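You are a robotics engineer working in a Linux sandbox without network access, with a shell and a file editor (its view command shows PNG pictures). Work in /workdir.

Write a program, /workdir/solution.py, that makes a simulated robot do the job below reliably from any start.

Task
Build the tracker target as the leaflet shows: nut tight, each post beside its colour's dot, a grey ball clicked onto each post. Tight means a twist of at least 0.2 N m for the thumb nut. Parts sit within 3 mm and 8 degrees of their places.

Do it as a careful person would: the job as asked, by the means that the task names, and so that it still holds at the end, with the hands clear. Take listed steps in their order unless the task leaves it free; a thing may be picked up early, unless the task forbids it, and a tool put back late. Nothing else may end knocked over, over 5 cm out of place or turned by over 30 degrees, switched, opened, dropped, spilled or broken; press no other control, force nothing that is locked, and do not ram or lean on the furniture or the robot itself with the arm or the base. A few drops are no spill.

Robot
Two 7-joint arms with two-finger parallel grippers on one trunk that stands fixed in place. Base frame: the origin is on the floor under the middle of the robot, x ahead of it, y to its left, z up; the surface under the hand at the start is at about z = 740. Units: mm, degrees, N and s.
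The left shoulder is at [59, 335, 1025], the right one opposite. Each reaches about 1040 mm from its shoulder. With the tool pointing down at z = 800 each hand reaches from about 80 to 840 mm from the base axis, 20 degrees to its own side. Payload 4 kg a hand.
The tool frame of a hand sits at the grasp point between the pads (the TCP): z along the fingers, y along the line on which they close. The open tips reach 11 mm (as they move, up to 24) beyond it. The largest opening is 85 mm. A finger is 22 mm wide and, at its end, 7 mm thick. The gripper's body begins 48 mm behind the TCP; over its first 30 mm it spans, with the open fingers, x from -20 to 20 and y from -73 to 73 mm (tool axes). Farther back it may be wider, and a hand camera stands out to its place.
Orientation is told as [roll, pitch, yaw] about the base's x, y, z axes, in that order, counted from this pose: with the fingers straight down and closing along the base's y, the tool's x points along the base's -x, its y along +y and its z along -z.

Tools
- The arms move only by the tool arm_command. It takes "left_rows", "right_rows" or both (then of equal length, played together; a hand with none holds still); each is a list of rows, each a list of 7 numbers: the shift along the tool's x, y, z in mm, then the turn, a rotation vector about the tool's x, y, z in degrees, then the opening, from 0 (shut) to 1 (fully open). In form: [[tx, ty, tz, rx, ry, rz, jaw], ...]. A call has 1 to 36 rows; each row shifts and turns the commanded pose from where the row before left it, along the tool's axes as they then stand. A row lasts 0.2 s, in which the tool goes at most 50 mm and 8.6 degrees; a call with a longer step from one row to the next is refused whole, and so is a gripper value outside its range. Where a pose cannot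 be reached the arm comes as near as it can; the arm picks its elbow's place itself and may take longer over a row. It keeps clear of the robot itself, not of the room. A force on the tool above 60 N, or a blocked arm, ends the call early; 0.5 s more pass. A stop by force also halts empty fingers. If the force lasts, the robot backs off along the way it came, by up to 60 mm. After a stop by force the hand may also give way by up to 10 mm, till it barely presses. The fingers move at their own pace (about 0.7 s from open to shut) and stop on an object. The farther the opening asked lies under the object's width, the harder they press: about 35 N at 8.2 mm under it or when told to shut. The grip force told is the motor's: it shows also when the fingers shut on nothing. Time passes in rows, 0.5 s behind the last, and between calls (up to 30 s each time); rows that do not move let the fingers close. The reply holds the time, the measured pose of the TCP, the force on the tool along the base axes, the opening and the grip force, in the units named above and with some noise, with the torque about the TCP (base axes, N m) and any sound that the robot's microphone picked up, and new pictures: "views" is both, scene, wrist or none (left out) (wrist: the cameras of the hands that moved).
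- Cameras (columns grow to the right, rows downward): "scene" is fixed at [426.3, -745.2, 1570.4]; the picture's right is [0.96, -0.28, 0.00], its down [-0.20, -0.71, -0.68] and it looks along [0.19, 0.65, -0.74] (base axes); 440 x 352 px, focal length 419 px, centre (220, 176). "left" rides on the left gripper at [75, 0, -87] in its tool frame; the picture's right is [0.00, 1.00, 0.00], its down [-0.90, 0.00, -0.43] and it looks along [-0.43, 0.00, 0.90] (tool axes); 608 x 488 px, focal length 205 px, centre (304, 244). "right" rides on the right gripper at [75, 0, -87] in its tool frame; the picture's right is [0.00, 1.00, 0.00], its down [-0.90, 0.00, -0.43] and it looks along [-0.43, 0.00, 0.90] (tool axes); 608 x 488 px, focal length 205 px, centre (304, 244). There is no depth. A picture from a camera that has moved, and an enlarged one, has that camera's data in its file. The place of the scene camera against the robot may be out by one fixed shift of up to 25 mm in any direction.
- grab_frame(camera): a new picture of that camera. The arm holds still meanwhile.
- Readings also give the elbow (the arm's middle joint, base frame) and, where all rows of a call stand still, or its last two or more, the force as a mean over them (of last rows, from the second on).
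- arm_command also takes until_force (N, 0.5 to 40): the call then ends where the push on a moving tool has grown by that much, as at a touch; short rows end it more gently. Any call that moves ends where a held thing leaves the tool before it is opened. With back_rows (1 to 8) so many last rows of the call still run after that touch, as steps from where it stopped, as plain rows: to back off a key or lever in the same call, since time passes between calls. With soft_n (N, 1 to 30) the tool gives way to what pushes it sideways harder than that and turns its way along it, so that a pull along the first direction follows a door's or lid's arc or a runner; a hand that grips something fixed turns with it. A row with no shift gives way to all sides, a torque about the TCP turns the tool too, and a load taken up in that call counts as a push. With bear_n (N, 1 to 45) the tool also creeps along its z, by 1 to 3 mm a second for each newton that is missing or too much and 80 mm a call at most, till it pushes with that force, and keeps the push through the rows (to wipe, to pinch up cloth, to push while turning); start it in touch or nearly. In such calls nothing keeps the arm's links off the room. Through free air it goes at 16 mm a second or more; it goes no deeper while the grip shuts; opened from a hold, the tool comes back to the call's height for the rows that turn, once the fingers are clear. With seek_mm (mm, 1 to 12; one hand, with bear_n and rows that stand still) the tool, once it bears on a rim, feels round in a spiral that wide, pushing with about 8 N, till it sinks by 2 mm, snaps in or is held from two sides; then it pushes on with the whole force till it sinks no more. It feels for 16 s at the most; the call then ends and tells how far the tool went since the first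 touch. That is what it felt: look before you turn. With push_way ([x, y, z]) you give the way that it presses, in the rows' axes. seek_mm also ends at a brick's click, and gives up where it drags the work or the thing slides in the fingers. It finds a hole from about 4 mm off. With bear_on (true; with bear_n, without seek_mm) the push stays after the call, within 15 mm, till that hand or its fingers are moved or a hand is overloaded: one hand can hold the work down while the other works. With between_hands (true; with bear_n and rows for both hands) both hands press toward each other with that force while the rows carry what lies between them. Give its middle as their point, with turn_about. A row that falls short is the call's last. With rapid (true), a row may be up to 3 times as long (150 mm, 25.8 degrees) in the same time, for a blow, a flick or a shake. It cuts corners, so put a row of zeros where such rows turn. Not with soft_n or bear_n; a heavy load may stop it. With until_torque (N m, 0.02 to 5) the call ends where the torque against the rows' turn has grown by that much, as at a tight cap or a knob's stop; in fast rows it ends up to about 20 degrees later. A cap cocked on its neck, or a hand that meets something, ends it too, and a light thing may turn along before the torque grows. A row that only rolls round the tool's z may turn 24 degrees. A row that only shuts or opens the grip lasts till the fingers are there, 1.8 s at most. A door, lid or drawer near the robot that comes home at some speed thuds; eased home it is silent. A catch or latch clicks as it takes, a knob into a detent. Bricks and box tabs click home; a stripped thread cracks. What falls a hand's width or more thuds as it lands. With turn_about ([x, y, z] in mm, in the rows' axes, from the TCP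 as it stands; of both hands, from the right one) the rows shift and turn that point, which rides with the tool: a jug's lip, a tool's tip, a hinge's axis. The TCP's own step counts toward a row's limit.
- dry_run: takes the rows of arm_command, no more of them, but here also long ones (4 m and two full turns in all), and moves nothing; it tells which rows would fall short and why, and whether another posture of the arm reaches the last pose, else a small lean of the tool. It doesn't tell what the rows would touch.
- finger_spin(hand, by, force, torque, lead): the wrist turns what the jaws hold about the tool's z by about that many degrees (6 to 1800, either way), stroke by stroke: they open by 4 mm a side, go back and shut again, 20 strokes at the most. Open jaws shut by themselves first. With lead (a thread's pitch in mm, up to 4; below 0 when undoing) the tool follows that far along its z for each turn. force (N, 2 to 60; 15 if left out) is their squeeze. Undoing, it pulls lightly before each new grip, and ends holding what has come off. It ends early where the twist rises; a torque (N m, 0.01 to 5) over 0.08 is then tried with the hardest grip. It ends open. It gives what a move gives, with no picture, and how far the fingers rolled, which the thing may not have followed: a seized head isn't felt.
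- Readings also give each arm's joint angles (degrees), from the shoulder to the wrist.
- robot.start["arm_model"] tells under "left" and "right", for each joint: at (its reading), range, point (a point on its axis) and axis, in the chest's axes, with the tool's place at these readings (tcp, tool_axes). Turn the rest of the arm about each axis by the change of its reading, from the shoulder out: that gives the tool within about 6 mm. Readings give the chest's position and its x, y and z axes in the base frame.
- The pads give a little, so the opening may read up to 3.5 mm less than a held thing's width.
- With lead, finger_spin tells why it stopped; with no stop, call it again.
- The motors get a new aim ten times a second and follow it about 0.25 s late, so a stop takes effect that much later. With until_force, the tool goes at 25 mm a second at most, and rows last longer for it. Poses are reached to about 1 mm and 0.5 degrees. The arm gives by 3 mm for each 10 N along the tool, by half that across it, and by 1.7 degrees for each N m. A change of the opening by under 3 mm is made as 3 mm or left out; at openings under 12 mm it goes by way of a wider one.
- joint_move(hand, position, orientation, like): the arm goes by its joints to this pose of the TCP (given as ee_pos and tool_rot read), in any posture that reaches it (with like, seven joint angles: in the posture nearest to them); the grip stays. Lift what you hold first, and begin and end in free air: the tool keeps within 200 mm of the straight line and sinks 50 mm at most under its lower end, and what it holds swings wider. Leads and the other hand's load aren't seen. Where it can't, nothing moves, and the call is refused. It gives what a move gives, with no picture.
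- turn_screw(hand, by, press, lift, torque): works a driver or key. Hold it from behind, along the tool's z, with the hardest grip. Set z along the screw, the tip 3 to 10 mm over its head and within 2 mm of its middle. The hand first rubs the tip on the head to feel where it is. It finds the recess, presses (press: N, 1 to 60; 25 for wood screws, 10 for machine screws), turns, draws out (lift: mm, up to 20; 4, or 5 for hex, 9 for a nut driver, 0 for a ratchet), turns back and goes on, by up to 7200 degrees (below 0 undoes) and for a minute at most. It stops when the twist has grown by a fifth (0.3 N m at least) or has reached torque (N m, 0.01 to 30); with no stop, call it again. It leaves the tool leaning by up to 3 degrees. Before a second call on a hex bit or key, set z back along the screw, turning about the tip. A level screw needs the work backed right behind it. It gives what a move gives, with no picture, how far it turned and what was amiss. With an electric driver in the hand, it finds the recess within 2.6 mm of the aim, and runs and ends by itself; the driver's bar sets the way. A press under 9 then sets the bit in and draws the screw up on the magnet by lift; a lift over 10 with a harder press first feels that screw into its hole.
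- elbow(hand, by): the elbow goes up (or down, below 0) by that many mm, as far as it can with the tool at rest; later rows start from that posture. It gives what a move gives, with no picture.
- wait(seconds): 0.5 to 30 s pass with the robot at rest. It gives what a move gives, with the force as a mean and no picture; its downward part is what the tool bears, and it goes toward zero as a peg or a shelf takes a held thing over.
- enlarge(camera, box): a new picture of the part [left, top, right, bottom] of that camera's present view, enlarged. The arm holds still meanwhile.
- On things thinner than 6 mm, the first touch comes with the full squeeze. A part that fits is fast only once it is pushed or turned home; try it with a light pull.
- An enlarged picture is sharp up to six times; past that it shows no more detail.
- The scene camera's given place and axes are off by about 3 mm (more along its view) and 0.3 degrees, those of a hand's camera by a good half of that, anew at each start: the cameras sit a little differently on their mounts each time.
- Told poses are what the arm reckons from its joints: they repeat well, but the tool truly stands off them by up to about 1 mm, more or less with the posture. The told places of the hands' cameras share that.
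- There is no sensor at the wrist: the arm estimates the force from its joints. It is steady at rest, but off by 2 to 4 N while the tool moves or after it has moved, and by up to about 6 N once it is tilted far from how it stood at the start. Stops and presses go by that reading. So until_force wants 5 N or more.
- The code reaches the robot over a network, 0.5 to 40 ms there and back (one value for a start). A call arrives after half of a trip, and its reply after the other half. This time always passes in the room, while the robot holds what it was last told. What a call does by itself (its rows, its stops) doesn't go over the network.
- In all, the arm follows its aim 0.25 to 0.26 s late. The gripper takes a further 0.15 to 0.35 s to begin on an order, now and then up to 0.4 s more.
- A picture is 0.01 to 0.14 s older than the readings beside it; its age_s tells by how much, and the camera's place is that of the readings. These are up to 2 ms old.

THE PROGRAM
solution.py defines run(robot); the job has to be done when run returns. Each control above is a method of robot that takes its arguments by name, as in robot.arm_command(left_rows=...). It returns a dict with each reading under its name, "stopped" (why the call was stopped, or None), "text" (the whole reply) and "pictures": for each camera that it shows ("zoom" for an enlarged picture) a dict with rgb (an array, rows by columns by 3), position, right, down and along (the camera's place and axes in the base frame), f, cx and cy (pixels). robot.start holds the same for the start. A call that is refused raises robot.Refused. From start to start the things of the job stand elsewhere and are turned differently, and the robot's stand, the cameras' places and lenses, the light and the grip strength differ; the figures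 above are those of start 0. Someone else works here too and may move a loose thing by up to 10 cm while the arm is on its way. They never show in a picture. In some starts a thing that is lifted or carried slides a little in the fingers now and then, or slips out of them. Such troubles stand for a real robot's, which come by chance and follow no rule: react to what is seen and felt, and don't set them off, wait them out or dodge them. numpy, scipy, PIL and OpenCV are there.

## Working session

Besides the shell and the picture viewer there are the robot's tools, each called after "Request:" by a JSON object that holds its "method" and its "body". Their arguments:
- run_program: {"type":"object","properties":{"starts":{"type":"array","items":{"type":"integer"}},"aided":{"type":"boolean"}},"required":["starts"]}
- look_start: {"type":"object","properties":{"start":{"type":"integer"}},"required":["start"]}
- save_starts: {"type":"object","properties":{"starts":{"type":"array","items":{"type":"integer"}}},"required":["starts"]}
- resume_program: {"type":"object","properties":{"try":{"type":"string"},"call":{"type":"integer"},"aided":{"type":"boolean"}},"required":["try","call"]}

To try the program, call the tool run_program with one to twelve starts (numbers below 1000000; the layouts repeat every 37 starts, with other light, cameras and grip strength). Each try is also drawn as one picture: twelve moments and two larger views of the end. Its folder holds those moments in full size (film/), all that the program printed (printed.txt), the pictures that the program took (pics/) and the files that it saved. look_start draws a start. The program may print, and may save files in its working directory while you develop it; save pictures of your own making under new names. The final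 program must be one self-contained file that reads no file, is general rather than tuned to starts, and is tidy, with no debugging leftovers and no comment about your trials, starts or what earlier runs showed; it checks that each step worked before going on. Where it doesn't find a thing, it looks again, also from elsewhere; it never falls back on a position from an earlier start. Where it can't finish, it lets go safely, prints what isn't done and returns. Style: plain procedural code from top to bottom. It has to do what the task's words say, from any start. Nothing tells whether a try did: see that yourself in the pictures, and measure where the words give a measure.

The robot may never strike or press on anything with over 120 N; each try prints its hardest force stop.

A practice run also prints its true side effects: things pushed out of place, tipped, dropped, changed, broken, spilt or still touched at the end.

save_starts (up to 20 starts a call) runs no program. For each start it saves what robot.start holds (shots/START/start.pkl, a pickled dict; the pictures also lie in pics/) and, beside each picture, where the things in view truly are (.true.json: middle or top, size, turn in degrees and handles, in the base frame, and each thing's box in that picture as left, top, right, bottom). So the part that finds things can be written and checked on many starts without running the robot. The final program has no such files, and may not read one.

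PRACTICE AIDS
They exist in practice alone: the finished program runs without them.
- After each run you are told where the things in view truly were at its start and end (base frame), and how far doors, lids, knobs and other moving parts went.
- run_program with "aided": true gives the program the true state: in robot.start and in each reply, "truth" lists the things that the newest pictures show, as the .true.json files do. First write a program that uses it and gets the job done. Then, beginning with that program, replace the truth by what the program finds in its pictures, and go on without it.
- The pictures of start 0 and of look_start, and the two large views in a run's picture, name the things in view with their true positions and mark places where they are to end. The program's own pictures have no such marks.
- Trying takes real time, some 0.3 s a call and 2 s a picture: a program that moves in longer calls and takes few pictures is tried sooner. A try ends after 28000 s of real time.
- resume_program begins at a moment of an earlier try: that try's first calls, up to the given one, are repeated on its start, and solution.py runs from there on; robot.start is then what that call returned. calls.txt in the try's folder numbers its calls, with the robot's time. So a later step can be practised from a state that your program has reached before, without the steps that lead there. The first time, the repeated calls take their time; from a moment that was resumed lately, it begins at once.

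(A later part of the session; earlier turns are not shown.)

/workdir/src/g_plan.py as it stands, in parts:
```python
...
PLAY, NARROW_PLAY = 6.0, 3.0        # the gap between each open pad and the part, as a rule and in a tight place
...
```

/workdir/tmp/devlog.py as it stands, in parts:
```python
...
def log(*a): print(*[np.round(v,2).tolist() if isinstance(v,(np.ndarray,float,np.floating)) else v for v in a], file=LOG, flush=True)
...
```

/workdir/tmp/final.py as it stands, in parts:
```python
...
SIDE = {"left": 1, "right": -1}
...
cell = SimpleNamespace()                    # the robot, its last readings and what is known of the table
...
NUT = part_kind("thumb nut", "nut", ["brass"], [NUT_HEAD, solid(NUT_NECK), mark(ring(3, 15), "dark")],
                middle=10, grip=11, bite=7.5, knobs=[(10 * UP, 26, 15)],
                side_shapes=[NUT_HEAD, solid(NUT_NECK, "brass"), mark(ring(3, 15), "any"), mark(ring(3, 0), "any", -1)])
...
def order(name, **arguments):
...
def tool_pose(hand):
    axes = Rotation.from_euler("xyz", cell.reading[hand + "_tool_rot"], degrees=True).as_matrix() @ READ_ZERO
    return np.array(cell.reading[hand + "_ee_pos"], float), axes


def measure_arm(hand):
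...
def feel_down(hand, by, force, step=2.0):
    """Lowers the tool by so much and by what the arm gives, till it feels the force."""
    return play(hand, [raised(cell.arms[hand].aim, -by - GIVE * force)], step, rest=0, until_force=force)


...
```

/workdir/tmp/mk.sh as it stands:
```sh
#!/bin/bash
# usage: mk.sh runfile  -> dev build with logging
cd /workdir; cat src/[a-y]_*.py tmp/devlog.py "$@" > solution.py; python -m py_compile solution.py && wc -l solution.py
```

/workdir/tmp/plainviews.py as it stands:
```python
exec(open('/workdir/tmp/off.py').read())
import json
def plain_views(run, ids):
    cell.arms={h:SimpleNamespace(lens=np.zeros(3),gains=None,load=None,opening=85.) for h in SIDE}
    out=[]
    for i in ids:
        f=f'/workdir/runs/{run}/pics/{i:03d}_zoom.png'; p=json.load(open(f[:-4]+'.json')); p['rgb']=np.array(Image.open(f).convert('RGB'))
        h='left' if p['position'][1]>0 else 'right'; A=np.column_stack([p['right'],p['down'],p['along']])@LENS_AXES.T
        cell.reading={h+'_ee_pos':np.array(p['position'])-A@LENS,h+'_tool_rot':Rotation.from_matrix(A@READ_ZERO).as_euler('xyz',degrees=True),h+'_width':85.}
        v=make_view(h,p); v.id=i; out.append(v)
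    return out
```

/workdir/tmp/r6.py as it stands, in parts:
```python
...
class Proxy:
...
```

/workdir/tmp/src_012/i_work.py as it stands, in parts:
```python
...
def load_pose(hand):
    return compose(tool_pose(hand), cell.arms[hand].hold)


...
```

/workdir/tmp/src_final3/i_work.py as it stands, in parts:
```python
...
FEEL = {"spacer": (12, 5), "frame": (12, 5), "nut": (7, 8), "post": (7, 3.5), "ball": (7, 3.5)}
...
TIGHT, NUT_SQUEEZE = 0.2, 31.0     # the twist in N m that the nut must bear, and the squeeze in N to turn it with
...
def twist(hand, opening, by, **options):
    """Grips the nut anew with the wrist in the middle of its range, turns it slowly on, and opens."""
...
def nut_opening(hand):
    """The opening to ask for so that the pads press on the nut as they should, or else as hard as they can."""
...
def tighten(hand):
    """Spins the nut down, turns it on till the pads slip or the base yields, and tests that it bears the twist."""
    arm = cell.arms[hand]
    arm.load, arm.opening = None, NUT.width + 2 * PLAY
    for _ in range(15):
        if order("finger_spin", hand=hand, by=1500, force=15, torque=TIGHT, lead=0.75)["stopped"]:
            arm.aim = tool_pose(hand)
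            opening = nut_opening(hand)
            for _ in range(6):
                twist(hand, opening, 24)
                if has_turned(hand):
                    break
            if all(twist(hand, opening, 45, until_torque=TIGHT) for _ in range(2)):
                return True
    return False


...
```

```bash
cd /workdir; grep -n "STEM_TOP\|NUT =\|BASE_TOP" src/a_head.py src/b_parts.py; grep -n -A14 "^down.*7.39" runs/044_start11/log.txt | cut -c1-260; grep -n -B6 -A8 "^down.*7.75" runs/032_start26/log.txt | cut -c1-260;  grep -n -B6 -A6 "^down.*5.2\]" runs/047_start104/log.txt | cut -c1-260
```

```text
src/b_parts.py:70:NUT = part_kind("thumb nut", "nut", ["brass"], [NUT_HEAD, solid(NUT_NECK), mark(ring(3, 15), "dark")],
src/b_parts.py:78:BASE_RADIUS, BASE_TOP, STEM_TOP = 60.0, 16.0, 109.0
src/b_parts.py:79:ARROW = np.array([[-52.7, 0, BASE_TOP], [-31, 13.6, BASE_TOP], [-31, -13.6, BASE_TOP]])
src/b_parts.py:80:BASE = [solid(lathe((BASE_RADIUS, 0), (BASE_RADIUS, BASE_TOP - 1)), "any"), mark(ARROW, "orange"),
src/b_parts.py:81:        solid(lathe((6, BASE_TOP), (6, 92.5), (3, 97))), solid(lathe((3, 97), (3, STEM_TOP)))]
430:down [0.6, 0.05, 7.39]
431-  486 finge l 1175.0 [543.7, 37.3, 872.8] 140.5 -0.8 F [0.2, 0.8, -0.1] w 38.4 0.1 [8, 51, -46, 74, 36, 68, 163] {'by': 1500, 'force': 15, 'torque': 0.2, 'lead': 0.75} ['fingers rolled: 910.0', 'strokes: 6']
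432-  487 finge l 1246.9 [543.6, 36.9, 871.4] 139.8 -0.5 F [0.6, -0.3, 1.3] w 37.6 0.0 [6, 53, -49, 74, 39, 69, 162] {'by': 1500, 'force': 15, 'torque': 0.2, 'lead': 0.75} ['fingers rolled: 900.0', 'strokes: 6']
433-  488 finge l 1301.0 [543.2, 36.9, 869.9] 171.1 0.2 F [2.1, 0.5, 0.9] w 36.8 0.1 [9, 50, -43, 74, 33, 67, 134] {'by': 1500, 'force': 15, 'torque': 0.2, 'lead': 0.75} ['STOP:the twist at the wrist rose to the torque asked for', 'fingers rolled: 501.0', 'str
434-  489 arm_c l 1303.3 [543.2, 36.9, 869.9] 171.2 0.2 F [2.1, 0.4, 1.0] w 24.8 10.0 [9, 50, -42, 74, 33, 67, 134]  
435-  490 arm_c l 1305.6 [543.2, 36.9, 869.9] 170.7 0.2 F [1.8, 0.5, 1.7] w 37.9 0.0 [9, 50, -43, 74, 33, 67, 135]  
436-  491 arm_c l 1307.9 [543.2, 36.9, 869.9] 170.8 0.2 F [1.7, 0.4, 1.8] w 24.8 13.5 [9, 50, -43, 74, 33, 67, 135]  
437-  492 arm_c l 1310.2 [543.2, 36.9, 869.9] 170.8 0.2 F [1.8, 0.5, 1.7] w 37.9 0.1 [9, 50, -43, 74, 33, 67, 135]  
438-  493 arm_c l 1312.5 [543.2, 36.8, 870.0] 171.0 0.2 F [1.6, 0.5, 1.7] w 24.8 14.1 [9, 50, -43, 74, 33, 67, 135]  
439-  494 arm_c l 1314.8 [543.2, 36.9, 869.9] 171.0 0.2 F [1.8, 0.5, 1.6] w 37.9 0.1 [9, 50, -43, 74, 33, 67, 135]  
440-  495 arm_c l 1317.1 [543.1, 36.9, 870.0] 171.2 0.2 F [1.7, 0.6, 1.6] w 24.4 19.7 [9, 50, -42, 74, 33, 67, 134]  
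441-  496 arm_c l 1319.4 [543.1, 36.9, 870.0] 170.7 0.2 F [2.0, 0.2, 1.5] w 37.9 0.0 [9, 50, -43, 74, 33, 67, 135]  
442-  497 arm_c l 1321.7 [543.1, 36.9, 870.0] 170.9 0.2 F [1.7, 0.2, 1.7] w 24.4 23.6 [9, 50, -42, 74, 33, 67, 135]  
443-  498 arm_c l 1324.0 [543.1, 36.9, 870.0] 170.9 0.2 F [1.8, 0.2, 1.5] w 37.9 0.0 [9, 50, -42, 74, 33, 67, 135]  
444-  499 arm_c l 1326.3 [543.0, 36.9, 870.1] 171.1 0.3 F [1.8, 0.1, 1.6] w 24.4 21.1 [9, 50, -42, 74, 33, 67, 134]  
236-   search 0.82 145.26 145.49 
237-measure 266 0.82 145.26 [0.26, -0.1, 0.0] [0.0, 0.0, 0.1]
238-  267 arm_c r 596.7 [673.7, -94.2, 888.7] 14.4 1.9 F [-0.2, 0.1, 2.4] w 24.5 28.0 [18, 54, -6, 48, 5, 74, -9]  
239-  268 arm_c r 598.3 [673.9, -94.6, 877.6] 14.4 1.9 F [-1.0, -0.2, 2.8] w 24.5 28.4 [18, 55, -6, 49, 5, 73, -9]  
240-over [0.29, -0.21, 13.55]
241-  269 arm_c r 600.1 [673.6, -94.5, 871.8] 14.4 1.8 F [-0.6, -0.5, 2.6] w 24.1 28.1 [18, 55, -6, 50, 5, 72, -9] {'until_force': 7} ["STOP:stopped in row 7 (right hand): the force on the tool changed by as much as was asked; the commanded pose now lies on th
242:down [-0.05, -0.12, 7.75]
243-  270 finge r 663.0 [674.0, -94.3, 870.3] -145.9 -1.9 F [1.4, -0.6, 1.1] w 36.4 0.1 [32, 56, 29, 52, -24, 74, -154] {'by': 1500, 'force': 15, 'torque': 0.2, 'lead': 0.75} ['fingers rolled: 880.0', 'strokes: 6']
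244-  271 finge r 722.3 [674.2, -93.6, 868.3] -156.2 -1.1 F [-0.1, -0.8, 3.0] w 37.1 0.0 [32, 57, 32, 50, -26, 76, -164] {'by': 1500, 'force': 15, 'torque': 0.2, 'lead': 0.75} ['fingers rolled: 730.0', 'strokes: 5']
245-  272 finge r 781.6 [674.7, -94.0, 865.8] -146.8 -0.5 F [0.4, -0.4, 2.0] w 37.1 0.0 [32, 58, 30, 49, -25, 76, -155] {'by': 1500, 'force': 15, 'torque': 0.2, 'lead': 0.75} ['fingers rolled: 710.0', 'strokes: 5']
246-  273 finge r 802.7 [674.4, -94.0, 866.3] 14.6 0.9 F [1.4, -1.0, 2.1] w 37.1 0.0 [20, 56, -2, 48, 2, 74, -7] {'by': 1500, 'force': 15, 'torque': 0.2, 'lead': 0.75} ['STOP:the twist at the wrist rose to the torque asked for', 'fingers rolled: 11.0', 'stroke
247-  274 arm_c r 805.2 [674.4, -94.0, 866.3] 14.6 0.9 F [1.8, -0.6, 2.4] w 24.1 10.9 [20, 56, -2, 48, 2, 74, -7]  
248-  275 arm_c r 807.8 [674.4, -94.0, 866.3] 14.6 0.9 F [1.8, -0.6, 2.6] w 37.7 0.1 [20, 56, -2, 48, 2, 74, -7]  
249-  276 arm_c r 810.3 [674.3, -94.1, 866.2] 14.6 0.9 F [1.7, -0.1, 3.6] w 24.1 13.5 [20, 56, -2, 48, 2, 74, -7]  
250-  277 arm_c r 812.6 [674.3, -94.1, 866.2] 14.6 0.9 F [1.6, 0.0, 3.4] w 37.7 0.0 [20, 56, -2, 48, 2, 74, -7]  
153-   search 0.82 156.79 156.97 
154-measure 154 0.82 156.79 [-1.11, -0.49, 0.0] [0.0, 0.0, 0.12]
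155-  155 arm_c r 294.7 [574.3, -44.7, 890.1] 29.8 0.9 F [0.0, 0.0, 0.3] w 25.2 35.4 [32, 44, 7, 69, -5, 65, 4]  
156-  156 arm_c r 296.2 [574.3, -44.8, 878.8] 29.8 0.9 F [1.3, 0.8, 1.3] w 25.2 36.1 [32, 45, 7, 70, -5, 64, 4]  
157-over [-0.26, 0.4, 13.1]
158-  157 arm_c r 298.3 [574.9, -44.8, 870.9] 29.8 1.0 F [-0.2, -0.2, 1.7] w 25.2 35.8 [33, 45, 8, 70, -7, 63, 5] {'until_force': 7} ["STOP:stopped in row 8 (right hand): the force on the tool changed by as much as was asked; the commanded pose now lies on the
159:down [0.38, 0.42, 5.2]
160-  158 finge r 361.6 [574.1, -44.7, 869.5] -160.1 -1.0 F [0.4, -1.7, 0.6] w 38.3 0.0 [49, 50, 40, 71, -31, 68, -168] {'by': 1500, 'force': 15, 'torque': 0.2, 'lead': 0.75} ['fingers rolled: 910.0', 'strokes: 6']
161-  159 finge r 433.4 [574.4, -44.6, 867.8] -160.4 -0.4 F [1.0, 0.3, 0.4] w 36.5 0.1 [48, 50, 39, 70, -30, 69, -169] {'by': 1500, 'force': 15, 'torque': 0.2, 'lead': 0.75} ['fingers rolled: 900.0', 'strokes: 6']
162-  160 finge r 483.1 [574.3, -44.6, 866.7] -1.6 1.3 F [1.4, 0.1, 0.8] w 37.1 0.0 [30, 46, 1, 70, 0, 62, -31] {'by': 1500, 'force': 15, 'torque': 0.2, 'lead': 0.75} ['STOP:the twist at the wrist rose to the torque asked for', 'fingers rolled: 373.0', 'stroke
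163-  161 arm_c r 485.4 [574.3, -44.6, 866.7] -1.6 1.3 F [1.2, -0.2, 0.9] w 24.1 13.8 [30, 46, 1, 70, 0, 62, -31]  
164-  162 arm_c r 487.7 [574.3, -44.6, 866.7] -1.6 1.3 F [1.3, -0.2, 1.0] w 38.3 0.1 [30, 46, 1, 70, 0, 62, -31]  
165-  163 arm_c r 490.0 [574.3, -44.6, 866.8] -1.6 1.3 F [1.1, -0.5, 1.1] w 24.1 17.3 [30, 46, 1, 70, 0, 62, -31]  
```

```bash
cd /workdir; grep -h "finge " runs/*/log.txt | grep -o "STOP:[^']*" | sed 's/[0-9.]\+/N/g' | sort | uniq -c
python - <<'E'
import re
p='src/i_work.py'; s=open(p).read()
old='''    """Spins the nut down, turns it on till the pads slip or the base yields, and tests that it bears the twist."""
    arm = cell.arms[hand]
    arm.load, arm.opening = None, NUT.width + 2 * PLAY
    for _ in range(15):
        if order("finger_spin", hand=hand, by=1500, force=15, torque=TIGHT, lead=0.75)["stopped"]:
            arm.aim = tool_pose(hand)
            opening = nut_opening(hand)
'''
new='''    """Presses the nut to the thread, spins it down, turns it on till the pads slip or the base yields, and tests it."""
    arm = cell.arms[hand]
    feel_down(hand, 3, FEEL["nut"][0], 1)
    log('pressed', load_pose(hand)[0])
    arm.load, arm.opening = None, NUT.width + 2 * PLAY
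    for _ in range(15):
        stopped = order("finger_spin", hand=hand, by=1500, force=15, torque=TIGHT, lead=0.75)["stopped"]
        arm.aim = tool_pose(hand)
        if stopped and "shut on nothing" in stopped:
            cell.lost[NUT.name] = arm.aim[0]
            break
        if stopped:
            opening = nut_opening(hand)
'''
assert old in s
open(p,'w').write(s.replace(old,new))
E
cat > tmp/r7.py <<'E'
exec_src = None
def run(robot):
    cell.robot = Proxy(robot); cell.reading = cell.robot.start
    cell.arms = {hand: measure_arm(hand) for hand in SIDE}
    cell.lost = {}
    hand = 'right'; arm = cell.arms[hand]; arm.opening = 0
    print(cell.reading['right_ee_pos'], cell.reading['right_force'], cell.reading['right_width'])
    r = feel_down(hand, 3, 7, 1)
    print(r['right_ee_pos'], r['right_force'], r['right_width'], r['stopped'])
    r = robot.grab_frame(camera='right'); print([t for t in r.get('truth', []) if 'nut' in t['name']])
    for _ in range(4):
        r = order("finger_spin", hand=hand, by=1500, force=15, torque=TIGHT, lead=0.75)
        print(r['right_ee_pos'], r['stopped'])
        if r['stopped']: break
    r = robot.grab_frame(camera='right'); print([t for t in r.get('truth', []) if 'nut' in t['name']])
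E
sed -n '1,/^def resume/p' tmp/r6.py | head -n -1 > tmp/r7a.py; tmp/mk.sh tmp/r7a.py tmp/r7.py
```

```text
     48 STOP:the twist at the wrist rose to the torque asked for
1881 solution.py
```

Request:
{"method": "resume_program", "body": {"try": "062_start141", "call": 152, "aided": true}}

```text
start 141: the program ran to its end; ended at 503 s after 9 calls; force stops 0; side effects: none; picture: runs/064_start141/film.png
truly, at the start (base frame, mm): short spacer middle [449.0, 32.0, 750.0], turned 157.0 degrees; four-armed star middle [706.0, 335.0, 748.0], turned -83.0 degrees; long spacer middle [531.0, -169.0, 755.0], turned 139.0 degrees; two-armed bar middle [770.0, -287.0, 748.0], turned 78.0 degrees; long post middle [587.0, 305.0, 784.0], turned -90.0 degrees; medium post middle [533.0, 255.0, 774.0], turned -90.0 degrees; short post middle [590.0, 98.0, 760.0], turned -62.0 degrees; medium post middle [587.0, 255.0, 774.0], turned -90.0 degrees; long post middle [587.0, 205.0, 784.0], turned -90.0 degrees; short post middle [387.0, 295.0, 760.0], turned 123.0 degrees; thumb nut middle [457.0, -57.0, 747.0], turned 41.0 degrees; marker ball middle [609.0, -173.0, 752.0], turned 45.0 degrees; marker ball middle [542.0, -343.0, 760.0], turned -100.0 degrees; marker ball middle [407.0, -367.0, 752.0], turned 64.0 degrees; marker ball middle [582.0, -302.0, 760.0], turned -82.0 degrees; marker ball middle [587.0, -345.0, 760.0], turned -90.0 degrees
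truly, at the end (base frame, mm): four-armed star middle [577.0, -43.0, 784.0], turned -90.0 degrees; long spacer middle [575.0, -44.0, 807.0], turned 138.0 degrees; two-armed bar middle [578.0, -44.0, 830.0], turned -90.0 degrees; long post middle [587.0, 305.0, 784.0], turned -90.0 degrees; medium post middle [533.0, 255.0, 774.0], turned -90.0 degrees; short post middle [590.0, 98.0, 760.0], turned -62.0 degrees; medium post middle [587.0, 255.0, 774.0], turned -90.0 degrees; long post middle [587.0, 205.0, 784.0], turned -90.0 degrees; short post middle [387.0, 295.0, 760.0], turned 123.0 degrees; thumb nut middle [575.0, -45.0, 845.0], turned 28.0 degrees; marker ball middle [609.0, -173.0, 752.0], turned 45.0 degrees; marker ball middle [542.0, -343.0, 760.0], turned -100.0 degrees; marker ball middle [407.0, -367.0, 752.0], turned 64.0 degrees; marker ball middle [582.0, -302.0, 760.0], turned -82.0 degrees; marker ball middle [587.0, -345.0, 760.0], turned -90.0 degrees; marker ball middle [577.0, -383.0, 760.0], turned 14.0 degrees
[575.4, -43.2, 874.2] [-0.5, 0.3, -0.4] 25.2
[575.7, -44.0, 871.6] [-0.6, -2.1, -0.9] 23.9 stopped in row 9 (right hand): the force on the tool changed by as much as was asked; the commanded pose now lies on the row's line, as far along as the tool got
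[{'name': 'thumb nut', 'centre': [575.0, -45.0, 851.0], 'size': [26.0, 26.0, 15.0], 'yaw': 53.0, 'tilt': 0, 'foot_top_z': [844.0, 859.0]}]
[574.5, -44.0, 869.8] None
[574.8, -44.1, 867.4] None
[574.4, -44.1, 865.5] the twist at the wrist rose to the torque asked for
[{'name': 'thumb nut', 'centre': [575.0, -45.0, 845.0], 'size': [26.0, 26.0, 15.0], 'yaw': 28.0, 'tilt': 0, 'foot_top_z': [838.0, 853.0]}]
```

```bash
cd /workdir; head -8 runs/062_start141/printed.txt; awk '{print $4}' runs/062_start141/calls.txt | awk '{if($0!=p){printf "%d:%s ", NR, $0}; p=$0}' | cut -c1-2600 | tail -c 1500; tmp/mk.sh tmp/r6.py
```

```text
thumb nut tight: the nut doesn't come tight
thumb nut tight: neither hand can get at the thumb nut
thumb nut tight: neither hand can get at the thumb nut
thumb nut tight: neither hand can get at the thumb nut
thumb nut tight: neither hand can get at the thumb nut
thumb nut tight: neither hand can get at the thumb nut
thumb nut tight: neither hand can get at the thumb nut
thumb nut tight: neither hand can get at the thumb nut
:finger_spin 201:arm_command 217:enlarge 218:arm_command 226:finger_spin 227:arm_command 243:enlarge 244:arm_command 248:finger_spin 249:arm_command 265:enlarge 266:arm_command 274:finger_spin 275:arm_command 291:enlarge 292:arm_command 296:finger_spin 297:arm_command 313:enlarge 314:arm_command 318:finger_spin 319:arm_command 335:enlarge 336:arm_command 340:finger_spin 341:arm_command 357:enlarge 358:arm_command 362:finger_spin 363:arm_command 379:enlarge 380:arm_command 384:finger_spin 385:arm_command 401:enlarge 402:arm_command 406:finger_spin 407:arm_command 423:enlarge 424:arm_command 428:finger_spin 429:arm_command 445:enlarge 446:arm_command 450:finger_spin 451:arm_command 467:enlarge 468:arm_command 472:finger_spin 473:arm_command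 489:enlarge 490:arm_command 498:finger_spin 499:arm_command 515:enlarge 516:arm_command 530:enlarge 531:arm_command 532:enlarge 533:arm_command 534:enlarge 535:arm_command 536:enlarge 537:arm_command 538:enlarge 539:arm_command 540:enlarge 541:arm_command 542:enlarge 543:arm_command 544:enlarge 545:arm_command 546:enlarge 547:arm_command 550:enlarge 551:arm_command 552:enlarge 553:arm_command 554:enlarge 555:arm_command 556:enlarge 557:arm_command 558:enlarge 559:arm_command 560:enlarge 561:arm_command 562:enlarge 563:arm_command 564:enlarge 565:arm_command 566:enlarge 567:arm_command 568:enlarge 569:arm_command 570:enlarge 571:arm_command 574:enlarge 575:arm_command 576:enlarge 577:arm_command 578:enlarge 579:arm_command 580:enlarge 581:ar
1912 solution.py
```

Request:
{"method": "resume_program", "body": {"try": "062_start141", "call": 153}}

```text
start 141: the program ran to its end; ended at 2097 s after 755 calls; force stops 0; side effects: none; picture: runs/065_start141/film.png
truly, at the start (base frame, mm): short spacer middle [449.0, 32.0, 750.0], turned 157.0 degrees; four-armed star middle [706.0, 335.0, 748.0], turned -83.0 degrees; long spacer middle [531.0, -169.0, 755.0], turned 139.0 degrees; two-armed bar middle [770.0, -287.0, 748.0], turned 78.0 degrees; long post middle [587.0, 305.0, 784.0], turned -90.0 degrees; medium post middle [533.0, 255.0, 774.0], turned -90.0 degrees; short post middle [590.0, 98.0, 760.0], turned -62.0 degrees; medium post middle [587.0, 255.0, 774.0], turned -90.0 degrees; long post middle [587.0, 205.0, 784.0], turned -90.0 degrees; short post middle [387.0, 295.0, 760.0], turned 123.0 degrees; thumb nut middle [457.0, -57.0, 747.0], turned 41.0 degrees; marker ball middle [609.0, -173.0, 752.0], turned 45.0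 degrees; marker ball middle [542.0, -343.0, 760.0], turned -100.0 degrees; marker ball middle [407.0, -367.0, 752.0], turned 64.0 degrees; marker ball middle [582.0, -302.0, 760.0], turned -82.0 degrees; marker ball middle [587.0, -345.0, 760.0], turned -90.0 degrees
truly, at the end (base frame, mm): four-armed star middle [577.0, -43.0, 784.0], turned -90.0 degrees; two-armed bar middle [578.0, -44.0, 830.0], turned -90.0 degrees; long post middle [587.0, 305.0, 784.0], turned -90.0 degrees; medium post middle [533.0, 255.0, 774.0], turned -90.0 degrees; short post middle [590.0, 98.0, 760.0], turned -62.0 degrees; medium post middle [587.0, 255.0, 774.0], turned -90.0 degrees; long post middle [587.0, 205.0, 784.0], turned -90.0 degrees; short post middle [387.0, 295.0, 760.0], turned 123.0 degrees; thumb nut middle [575.0, -45.0, 849.0], turned -138.0 degrees; marker ball middle [609.0, -173.0, 752.0], turned 45.0 degrees; marker ball middle [542.0, -343.0, 760.0], turned -100.0 degrees; marker ball middle [407.0, -367.0, 752.0], turned 64.0 degrees; marker ball middle [582.0, -302.0, 760.0], turned -82.0 degrees; marker ball middle [587.0, -345.0, 760.0], turned -90.0 degrees; marker ball middle [577.0, -383.0, 760.0], turned 14.0 degrees; target foot middle [575.0, -45.0, 794.0], turned -90.0 degrees
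thumb nut tight: no thumb nut is to be seen
thumb nut tight: no thumb nut is to be seen
thumb nut tight: no thumb nut is to be seen
thumb nut tight: no thumb nut is to be seen
thumb nut tight: no thumb nut is to be seen
thumb nut tight: no thumb nut is to be seen
thumb nut tight: no thumb nut is to be seen
thumb nut tight: no thumb nut is to be seen
thumb nut tight: no thumb nut is to be seen
thumb nut tight: no thumb nut is to be seen
thumb nut tight: no thumb nut is to be seen
thumb nut tight: no thumb nut is to be seen
thumb nut tight: no thumb nut is to be seen
thumb nut tight: no thumb nut is to be seen
thumb nut tight: no thumb nut is to be seen
thumb nut tight: no thumb nut is to be seen
[True, True, True, True, False]
```

```bash
cd /workdir; cp tmp/sol_final3.py solution.py; grep -v "arm_c\|search\|measure" runs/065_start141/log.txt | cut -c1-220 | head -50; grep -n "PLAN\|TROUBLE" runs/065_start141/log.txt | head -8
```

```text
  2 joint l 382.5 [330.3, 479.8, 979.9] -0.3 0.1 F [-1.0, 0.5, 1.6] w 84.8 0.1 [-43, 5, -15, 114, 1, 60, 27]  
  4 joint r 395.5 [330.2, -480.1, 979.9] 0.2 0.1 F [0.7, 0.4, -1.9] w 84.8 0.1 [-39, 5, -10, 114, 0, 60, 28]  
base 0.85
base 0.86
target [-0.0, 0.0, 0.0] [0.0, 0.0, 0.7]
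survey [('thumb nut', None, None), ('red post', [588.0, 98.0, 740.0], np.True_), ('blue post', [585.0, 255.0, 744.0], np.True_), ('green post', [586.0, 305.0, 744.0], np.True_), ('red post', [386.0, 296.0, 740.0], np.Tru
TROUBLE no thumb nut is to be seen
base 0.83
target [0.0, 0.0, 0.0] [0.0, 0.0, -0.01]
survey [('thumb nut', None, None), ('red post', [588.0, 99.0, 740.0], np.True_), ('blue post', [531.0, 256.0, 744.0], np.True_), ('green post', [585.0, 305.0, 744.0], np.True_), ('red post', [385.0, 296.0, 740.0], np.Tru
TROUBLE no thumb nut is to be seen
base 0.83
target [0.0, 0.0, 0.0] [0.0, 0.0, 0.01]
survey [('thumb nut', None, None), ('red post', [588.0, 98.0, 740.0], np.True_), ('blue post', [585.0, 255.0, 744.0], np.True_), ('green post', [586.0, 205.0, 744.0], np.True_), ('red post', [385.0, 296.0, 740.0], np.Tru
TROUBLE no thumb nut is to be seen
base 0.88
target [0.0, 0.0, 0.0] [0.0, 0.0, -0.04]
survey [('thumb nut', None, None), ('red post', [588.0, 98.0, 740.0], np.True_), ('blue post', [585.0, 255.0, 744.0], np.True_), ('green post', [585.0, 305.0, 744.0], np.True_), ('red post', [386.0, 295.0, 740.0], np.Tru
TROUBLE no thumb nut is to be seen
base 0.82
target [0.0, -0.0, 0.0] [0.0, 0.0, 0.02]
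survey [('thumb nut', None, None), ('red post', [588.0, 99.0, 740.0], np.True_), ('blue post', [585.0, 256.0, 744.0], np.True_), ('green post', [585.0, 205.0, 744.0], np.True_), ('red post', [385.0, 296.0, 740.0], np.Tru
TROUBLE no thumb nut is to be seen
base 0.82
target [0.0, -0.0, 0.0] [0.0, 0.0, 0.01]
survey [('thumb nut', None, None), ('red post', [588.0, 98.0, 740.0], np.True_), ('blue post', [585.0, 255.0, 744.0], np.True_), ('green post', [586.0, 205.0, 744.0], np.True_), ('red post', [385.0, 295.0, 740.0], np.Tru
TROUBLE no thumb nut is to be seen
base 0.86
target [-0.0, 0.0, 0.0] [0.0, 0.0, 0.01]
survey [('thumb nut', None, None), ('red post', [588.0, 98.0, 740.0], np.True_), ('blue post', [585.0, 255.0, 744.0], np.True_), ('green post', [585.0, 305.0, 744.0], np.True_), ('red post', [385.0, 295.0, 740.0], np.Tru
TROUBLE no thumb nut is to be seen
base 0.83
target [-0.0, 0.0, 0.0] [0.0, 0.0, -0.01]
survey [('thumb nut', None, None), ('red post', [588.0, 99.0, 740.0], np.True_), ('blue post', [585.0, 255.0, 744.0], np.True_), ('green post', [585.0, 305.0, 744.0], np.True_), ('red post', [386.0, 296.0, 740.0], np.Tru
TROUBLE no thumb nut is to be seen
base 0.83
target [-0.0, 0.0, 0.0] [0.0, 0.0, 0.02]
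survey [('thumb nut', None, None), ('red post', [588.0, 98.0, 740.0], np.True_), ('blue post', [585.0, 255.0, 744.0], np.True_), ('green post', [586.0, 205.0, 744.0], np.True_), ('red post', [386.0, 296.0, 740.0], np.Tru
TROUBLE no thumb nut is to be seen
base 0.86
target [0.0, 0.0, 0.0] [0.0, 0.0, 0.01]
survey [('thumb nut', None, None), ('red post', [588.0, 99.0, 740.0], np.True_), ('blue post', [585.0, 255.0, 744.0], np.True_), ('green post', [585.0, 305.0, 744.0], np.True_), ('red post', [386.0, 295.0, 740.0], np.Tru
TROUBLE no thumb nut is to be seen
base 0.82
target [0.0, 0.0, 0.0] [0.0, 0.0, -0.02]
survey [('thumb nut', None, None), ('red post', [588.0, 98.0, 740.0], np.True_), ('blue post', [531.0, 256.0, 744.0], np.True_), ('green post', [585.0, 205.0, 744.0], np.True_), ('red post', [386.0, 295.0, 740.0], np.Tru
TROUBLE no thumb nut is to be seen
base 0.83
target [-0.0, 0.0, 0.0] [0.0, 0.0, 0.0]
survey [('thumb nut', None, None), ('red post', [588.0, 98.0, 740.0], np.True_), ('blue post', [585.0, 255.0, 744.0], np.True_), ('green post', [586.0, 205.0, 744.0], np.True_), ('red post', [385.0, 295.0, 740.0], np.Tru
52:TROUBLE no thumb nut is to be seen
82:TROUBLE no thumb nut is to be seen
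112:TROUBLE no thumb nut is to be seen
142:TROUBLE no thumb nut is to be seen
172:TROUBLE no thumb nut is to be seen
202:TROUBLE no thumb nut is to be seen
232:TROUBLE no thumb nut is to be seen
263:TROUBLE no thumb nut is to be seen
```

View /workdir/runs/065_start141/film.png

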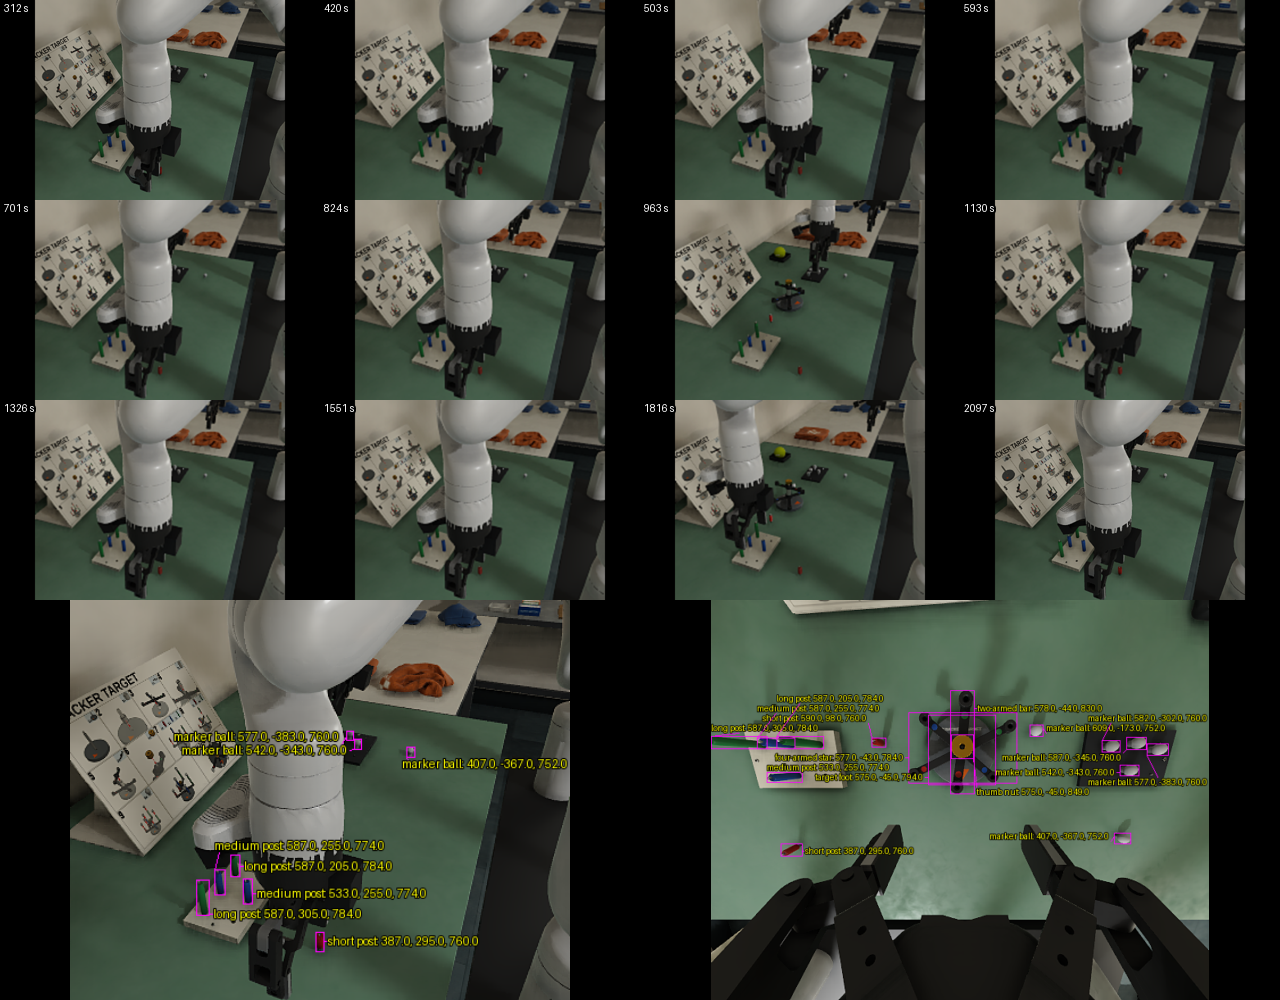

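```bash
cd /workdir; cp tmp/src_final3/f_find.py tmp/src_final3/g_plan.py src/; tmp/final.sh; diff tmp/final.py tmp/sol_final3.py; awk 'length>120' tmp/final.py; for d in runs/05[6-9]* runs/06[0-2]*; do echo $d $(stat -c %w $d | cut -c12-19) $(stat -c %y $d/film.png | cut -c12-19) $(wc -l < $d/calls.txt); done; nproc
```

```text
1802 tmp/final.py
1666c1666
<     """Presses the nut to the thread, spins it down, turns it on till the pads slip or the base yields, and tests it."""
---
>     """Spins the nut down, turns it on till the pads slip or the base yields, and tests that it bears the twist."""
1668d1667
<     feel_down(hand, 3, FEEL["nut"][0], 1)
1671,1676c1670,1671
<         stopped = order("finger_spin", hand=hand, by=1500, force=15, torque=TIGHT, lead=0.75)["stopped"]
<         arm.aim = tool_pose(hand)
<         if stopped and "shut on nothing" in stopped:
<             cell.lost[NUT.name] = arm.aim[0]
<             break
<         if stopped:
---
>         if order("finger_spin", hand=hand, by=1500, force=15, torque=TIGHT, lead=0.75)["stopped"]:
>             arm.aim = tool_pose(hand)
runs/056_start110 23:43:37 00:00:00 1151
runs/056_start111 23:43:37 00:00:00 862
runs/056_start112 23:43:37 00:00:00 503
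runs/056_start113 23:44:03 00:00:00 602
runs/056_start114 23:43:37 00:00:00 567
runs/056_start115 23:44:03 00:00:00 666
runs/057_start110 00:40:35 00:00:00 101
runs/058_start111 00:44:59 00:00:00 506
runs/059_start111 00:58:52 00:00:00 1296
runs/060_start116 01:40:13 00:00:00 539
runs/060_start117 01:41:02 00:00:00 509
runs/060_start118 01:40:12 00:00:00 763
runs/060_start119 01:40:11 00:00:00 486
runs/060_start120 01:40:57 00:00:00 554
runs/060_start121 01:40:09 00:00:00 494
runs/061_start122 02:10:58 00:00:00 572
runs/061_start123 02:10:57 00:00:00 514
runs/061_start124 02:11:19 00:00:00 516
runs/061_start125 02:10:58 00:00:00 689
runs/061_start126 02:10:57 00:00:00 665
runs/061_start127 02:11:18 00:00:00 583
runs/062_start140 02:36:17 00:00:00 595
runs/062_start141 02:36:17 00:00:00 1191
runs/062_start147 02:36:17 00:00:00 621
runs/062_start148 02:36:18 00:00:00 530
2
```

```bash
cd /workdir; cp tmp/final.py tmp/sol_final4.py; cp -r src tmp/src_final4; cp tmp/final.py solution.py; md5sum solution.py
```

```text
142d23b58c72c17d8b92494ba09b44d4  solution.py
```

Request:
{"method": "run_program", "body": {"starts": [128,129,130,131,132]}}

```text
start 128: the program ran to its end; ended at 1125 s after 508 calls; force stops 0; side effects: none; picture: runs/066_start128/film.png
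truly, at the start (base frame, mm): short spacer middle [713.0, 332.0, 750.0], turned 80.0 degrees; four-armed star middle [763.0, 204.0, 748.0], turned -85.0 degrees; long spacer middle [471.0, -545.0, 755.0], turned 67.0 degrees; two-armed bar middle [399.0, -114.0, 748.0], turned 50.0 degrees; long post middle [587.0, 255.0, 784.0], turned -90.0 degrees; medium post middle [533.0, 205.0, 774.0], turned -90.0 degrees; short post middle [426.0, -18.0, 760.0], turned 178.0 degrees; medium post middle [587.0, 205.0, 774.0], turned -90.0 degrees; long post middle [587.0, 155.0, 784.0], turned -90.0 degrees; short post middle [561.0, 325.0, 760.0], turned -89.0 degrees; thumb nut middle [504.0, -226.0, 747.0], turned 7.0 degrees; marker ball middle [450.0, -314.0, 752.0], turned 61.0 degrees; marker ball middle [548.0, -264.0, 752.0], turned -177.0 degrees; marker ball middle [405.0, -409.0, 752.0], turned -55.0 degrees; marker ball middle [632.0, -193.0, 752.0], turned 134.0 degrees; marker ball middle [628.0, -292.0, 752.0], turned -147.0 degrees
truly, at the end (base frame, mm): short spacer middle [575.0, -94.0, 766.0], turned 34.0 degrees; four-armed star middle [577.0, -93.0, 784.0], turned -90.0 degrees; long spacer middle [575.0, -95.0, 807.0], turned 98.0 degrees; two-armed bar middle [578.0, -94.0, 830.0], turned -90.0 degrees; long post middle [632.0, -100.0, 866.0], turned -106.0 degrees; medium post middle [621.0, -40.0, 810.0], turned -105.0 degrees; short post middle [524.0, -87.0, 846.0], turned 176.0 degrees; medium post middle [533.0, -146.0, 810.0], turned -90.0 degrees; long post middle [610.0, -169.0, 820.0], turned -120.0 degrees; short post middle [539.0, -17.0, 800.0], turned -119.0 degrees; thumb nut middle [575.0, -95.0, 845.0], turned -9.0 degrees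; marker ball middle [632.0, -100.0, 913.0], turned 90.0 degrees; marker ball middle [610.0, -169.0, 867.0], turned -177.0 degrees; marker ball middle [539.0, -17.0, 827.0], turned 180.0 degrees; marker ball middle [621.0, -40.0, 847.0], turned -148.0 degrees; tennis ball middle [656.0, -526.0, 777.0], turned 120.0 degrees
The tracker target is built.

start 129: the program ran to its end; ended at 1047 s after 475 calls; force stops 0; side effects: none; picture: runs/066_start129/film.png
truly, at the start (base frame, mm): short spacer middle [557.0, 125.0, 750.0], turned -23.0 degrees; four-armed star middle [816.0, 108.0, 748.0], turned -88.0 degrees; long spacer middle [825.0, -31.0, 755.0], turned 92.0 degrees; two-armed bar middle [822.0, -285.0, 748.0], turned -87.0 degrees; long post middle [687.0, 305.0, 784.0], turned -90.0 degrees; medium post middle [633.0, 255.0, 774.0], turned -90.0 degrees; short post middle [616.0, 164.0, 760.0], turned -48.0 degrees; medium post middle [687.0, 255.0, 774.0], turned -90.0 degrees; long post middle [687.0, 205.0, 784.0], turned -90.0 degrees; short post middle [454.0, 284.0, 760.0], turned 8.0 degrees; thumb nut middle [726.0, -153.0, 747.0], turned 163.0 degrees; marker ball middle [555.0, -217.0, 752.0], turned -71.0 degrees; marker ball middle [633.0, -345.0, 760.0], turned -90.0 degrees; marker ball middle [577.0, -327.0, 752.0], turned 79.0 degrees; marker ball middle [587.0, -168.0, 752.0], turned -122.0 degrees; marker ball middle [657.0, -385.0, 760.0], turned -35.0 degrees
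truly, at the end (base frame, mm): short spacer middle [676.0, -45.0, 766.0], turned -8.0 degrees; four-armed star middle [677.0, -43.0, 784.0], turned -91.0 degrees; long spacer middle [675.0, -45.0, 807.0], turned 65.0 degrees; two-armed bar middle [678.0, -45.0, 830.0], turned -91.0 degrees; long post middle [709.0, -120.0, 820.0], turned -121.0 degrees; medium post middle [722.0, 10.0, 810.0], turned -106.0 degrees; short post middle [640.0, 33.0, 800.0], turned 12.0 degrees; medium post middle [632.0, -96.0, 810.0], turned -75.0 degrees; long post middle [733.0, -51.0, 866.0], turned -106.0 degrees; short post middle [624.0, -37.0, 846.0], turned -23.0 degrees; thumb nut middle [675.0, -45.0, 845.0], turned -144.0 degrees; marker ball middle [640.0, 33.0, 827.0], turned -57.0 degrees; marker ball middle [624.0, -37.0, 873.0], turned -61.0 degrees; marker ball middle [733.0, -51.0, 913.0], turned 107.0 degrees; marker ball middle [709.0, -120.0, 867.0], turned -122.0 degrees; marker ball middle [722.0, 10.0, 847.0], turned -20.0 degrees
The tracker target is built.

start 130: the program ran to its end; ended at 1184 s after 531 calls; force stops 0; side effects: none; picture: runs/066_start130/film.png
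truly, at the start (base frame, mm): short spacer middle [607.0, 74.0, 750.0], turned -99.0 degrees; four-armed star middle [859.0, 274.0, 748.0], turned -87.0 degrees; long spacer middle [773.0, 63.0, 755.0], turned -124.0 degrees; two-armed bar middle [805.0, -347.0, 748.0], turned 96.0 degrees; long post middle [687.0, 305.0, 784.0], turned -90.0 degrees; medium post middle [633.0, 255.0, 774.0], turned -90.0 degrees; short post middle [536.0, 204.0, 760.0], turned -21.0 degrees; medium post middle [687.0, 255.0, 774.0], turned -90.0 degrees; long post middle [687.0, 205.0, 784.0], turned -90.0 degrees; short post middle [568.0, 323.0, 760.0], turned -38.0 degrees; thumb nut middle [713.0, -223.0, 747.0], turned 127.0 degrees; marker ball middle [533.0, -245.0, 752.0], turned -47.0 degrees; marker ball middle [537.0, -307.0, 752.0], turned 110.0 degrees; marker ball middle [668.0, -482.0, 752.0], turned -12.0 degrees; marker ball middle [655.0, -282.0, 760.0], turned 0.0 degrees; marker ball middle [694.0, -345.0, 760.0], turned 75.0 degrees
truly, at the end (base frame, mm): short spacer middle [674.0, -45.0, 766.0], turned -113.0 degrees; four-armed star middle [677.0, -43.0, 784.0], turned -91.0 degrees; long spacer middle [675.0, -45.0, 807.0], turned -158.0 degrees; two-armed bar middle [678.0, -45.0, 830.0], turned -91.0 degrees; long post middle [709.0, -120.0, 820.0], turned -121.0 degrees; medium post middle [632.0, -95.0, 810.0], turned -106.0 degrees; short post middle [623.0, -37.0, 846.0], turned -38.0 degrees; medium post middle [722.0, 10.0, 810.0], turned -60.0 degrees; long post middle [733.0, -51.0, 866.0], turned -106.0 degrees; short post middle [640.0, 33.0, 800.0], turned -68.0 degrees; thumb nut middle [675.0, -45.0, 845.0], turned 104.0 degrees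; marker ball middle [623.0, -37.0, 873.0], turned -33.0 degrees; marker ball middle [709.0, -120.0, 867.0], turned 123.0 degrees; marker ball middle [733.0, -51.0, 913.0], turned 33.0 degrees; marker ball middle [722.0, 10.0, 847.0], turned 29.0 degrees; marker ball middle [632.0, -95.0, 847.0], turned 105.0 degrees
star on the stem: the star is no longer between the fingers
The tracker target is built.

start 131: the program ran to its end; ended at 1197 s after 539 calls; force stops 0; side effects: none; picture: runs/066_start131/film.png
truly, at the start (base frame, mm): short spacer middle [729.0, -129.0, 750.0], turned -12.0 degrees; four-armed star middle [742.0, 103.0, 748.0], turned 176.0 degrees; long spacer middle [456.0, -413.0, 755.0], turned 111.0 degrees; two-armed bar middle [739.0, -233.0, 748.0], turned -69.0 degrees; long post middle [587.0, 205.0, 784.0], turned -90.0 degrees; medium post middle [533.0, 155.0, 774.0], turned -90.0 degrees; short post middle [502.0, 121.0, 760.0], turned -26.0 degrees; medium post middle [587.0, 155.0, 774.0], turned -90.0 degrees; long post middle [587.0, 105.0, 784.0], turned -90.0 degrees; short post middle [448.0, 173.0, 760.0], turned 19.0 degrees; thumb nut middle [555.0, -329.0, 747.0], turned -13.0 degrees; marker ball middle [485.0, -335.0, 752.0], turned 79.0 degrees; marker ball middle [518.0, -383.0, 760.0], turned -117.0 degrees; marker ball middle [357.0, -352.0, 752.0], turned 115.0 degrees; marker ball middle [658.0, -311.0, 752.0], turned 50.0 degrees; marker ball middle [700.0, -352.0, 752.0], turned 65.0 degrees
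truly, at the end (base frame, mm): short spacer middle [575.0, -145.0, 766.0], turned -39.0 degrees; four-armed star middle [577.0, -143.0, 784.0], turned -91.0 degrees; long spacer middle [575.0, -144.0, 807.0], turned 123.0 degrees; two-armed bar middle [578.0, -145.0, 830.0], turned -91.0 degrees; long post middle [632.0, -151.0, 866.0], turned -121.0 degrees; medium post middle [532.0, -194.0, 810.0], turned -121.0 degrees; short post middle [541.0, -66.0, 800.0], turned -72.0 degrees; medium post middle [623.0, -91.0, 810.0], turned -121.0 degrees; long post middle [608.0, -220.0, 820.0], turned -121.0 degrees; short post middle [524.0, -137.0, 846.0], turned 3.0 degrees; thumb nut middle [575.0, -145.0, 845.0], turned -103.0 degrees; marker ball middle [623.0, -91.0, 847.0], turned 122.0 degrees; marker ball middle [541.0, -66.0, 827.0], turned -88.0 degrees; marker ball middle [632.0, -151.0, 913.0], turned 158.0 degrees; marker ball middle [524.0, -137.0, 873.0], turned 78.0 degrees; marker ball middle [532.0, -194.0, 847.0], turned 80.0 degrees
thumb nut tight: the thumb nut is no longer between the fingers
The tracker target is built.

start 132: the program ran to its end; ended at 1545 s after 684 calls; force stops 0; side effects: none; picture: runs/066_start132/film.png
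truly, at the start (base frame, mm): short spacer middle [518.0, -88.0, 750.0], turned -151.0 degrees; four-armed star middle [809.0, 169.0, 748.0], turned 82.0 degrees; long spacer middle [623.0, 54.0, 755.0], turned 138.0 degrees; two-armed bar middle [650.0, -145.0, 748.0], turned -85.0 degrees; long post middle [687.0, 305.0, 784.0], turned -90.0 degrees; medium post middle [633.0, 255.0, 774.0], turned -90.0 degrees; short post middle [498.0, 182.0, 760.0], turned 102.0 degrees; medium post middle [687.0, 255.0, 774.0], turned -90.0 degrees; long post middle [687.0, 205.0, 784.0], turned -90.0 degrees; short post middle [497.0, 252.0, 760.0], turned 101.0 degrees; thumb nut middle [771.0, -72.0, 747.0], turned 92.0 degrees; marker ball middle [643.0, -217.0, 752.0], turned -77.0 degrees; marker ball middle [633.0, -345.0, 760.0], turned -90.0 degrees; marker ball middle [569.0, -322.0, 752.0], turned 135.0 degrees; marker ball middle [697.0, -194.0, 752.0], turned 14.0 degrees; marker ball middle [687.0, -345.0, 760.0], turned -90.0 degrees
truly, at the end (base frame, mm): short spacer middle [674.0, -45.0, 766.0], turned -163.0 degrees; four-armed star middle [676.0, -43.0, 784.0], turned -96.0 degrees; long spacer middle [674.0, -45.0, 807.0], turned 132.0 degrees; two-armed bar middle [677.0, -45.0, 830.0], turned -96.0 degrees; long post middle [731.0, -56.0, 866.0], turned 1.0 degrees; medium post middle [726.0, 5.0, 810.0], turned -96.0 degrees; short post middle [646.0, 36.0, 800.0], turned 96.0 degrees; medium post middle [627.0, -91.0, 810.0], turned -81.0 degrees; long post middle [701.0, -123.0, 820.0], turned -116.0 degrees; short post middle [623.0, -33.0, 846.0], turned 128.0 degrees; marker ball middle [731.0, -56.0, 913.0], turned -81.0 degrees;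 marker ball middle [726.0, 5.0, 847.0], turned -81.0 degrees; marker ball middle [627.0, -91.0, 847.0], turned 159.0 degrees; marker ball middle [701.0, -123.0, 867.0], turned 23.0 degrees; marker ball middle [646.0, 36.0, 827.0], turned -51.0 degrees; marker ball middle [623.0, -33.0, 873.0], turned -117.0 degrees
red post on the bar: the red post is no longer between the fingers
green post on the bar: the green post is no longer between the fingers
The tracker target is built.
```

```bash
cd /workdir; python tmp/ends.py 066; cat tmp/ends.py
```

```text
import sys; 
exec(open('/workdir/tmp/plainviews.py').read())
ims=[];lab=[]
for run in sorted(glob.glob(f'runs/{sys.argv[1]}_*')):
    F=sorted(glob.glob(run+'/pics/*_zoom.png'),key=lambda f:int(os.path.basename(f).split('_')[0]))
    im=Image.open(run+'/film.png').convert('RGB'); ims.append(im.crop((70,600,570,1000))); lab.append(run[-3:])
mont(ims,'tmp/a.png',3,1,lab)
ims=[];lab=[]
for run in sorted(glob.glob(f'runs/{sys.argv[1]}_*')):
    F=sorted(glob.glob(run+'/pics/*_zoom.png'),key=lambda f:int(os.path.basename(f).split('_')[0]))
    for f in F[-6:]: ims.append(Image.open(f).convert('RGB').point(lambda v:255*(v/255)**.7).resize((243,195))); lab.append(run[-3:])
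mont(ims,'tmp/b.png',6,1,lab)
```

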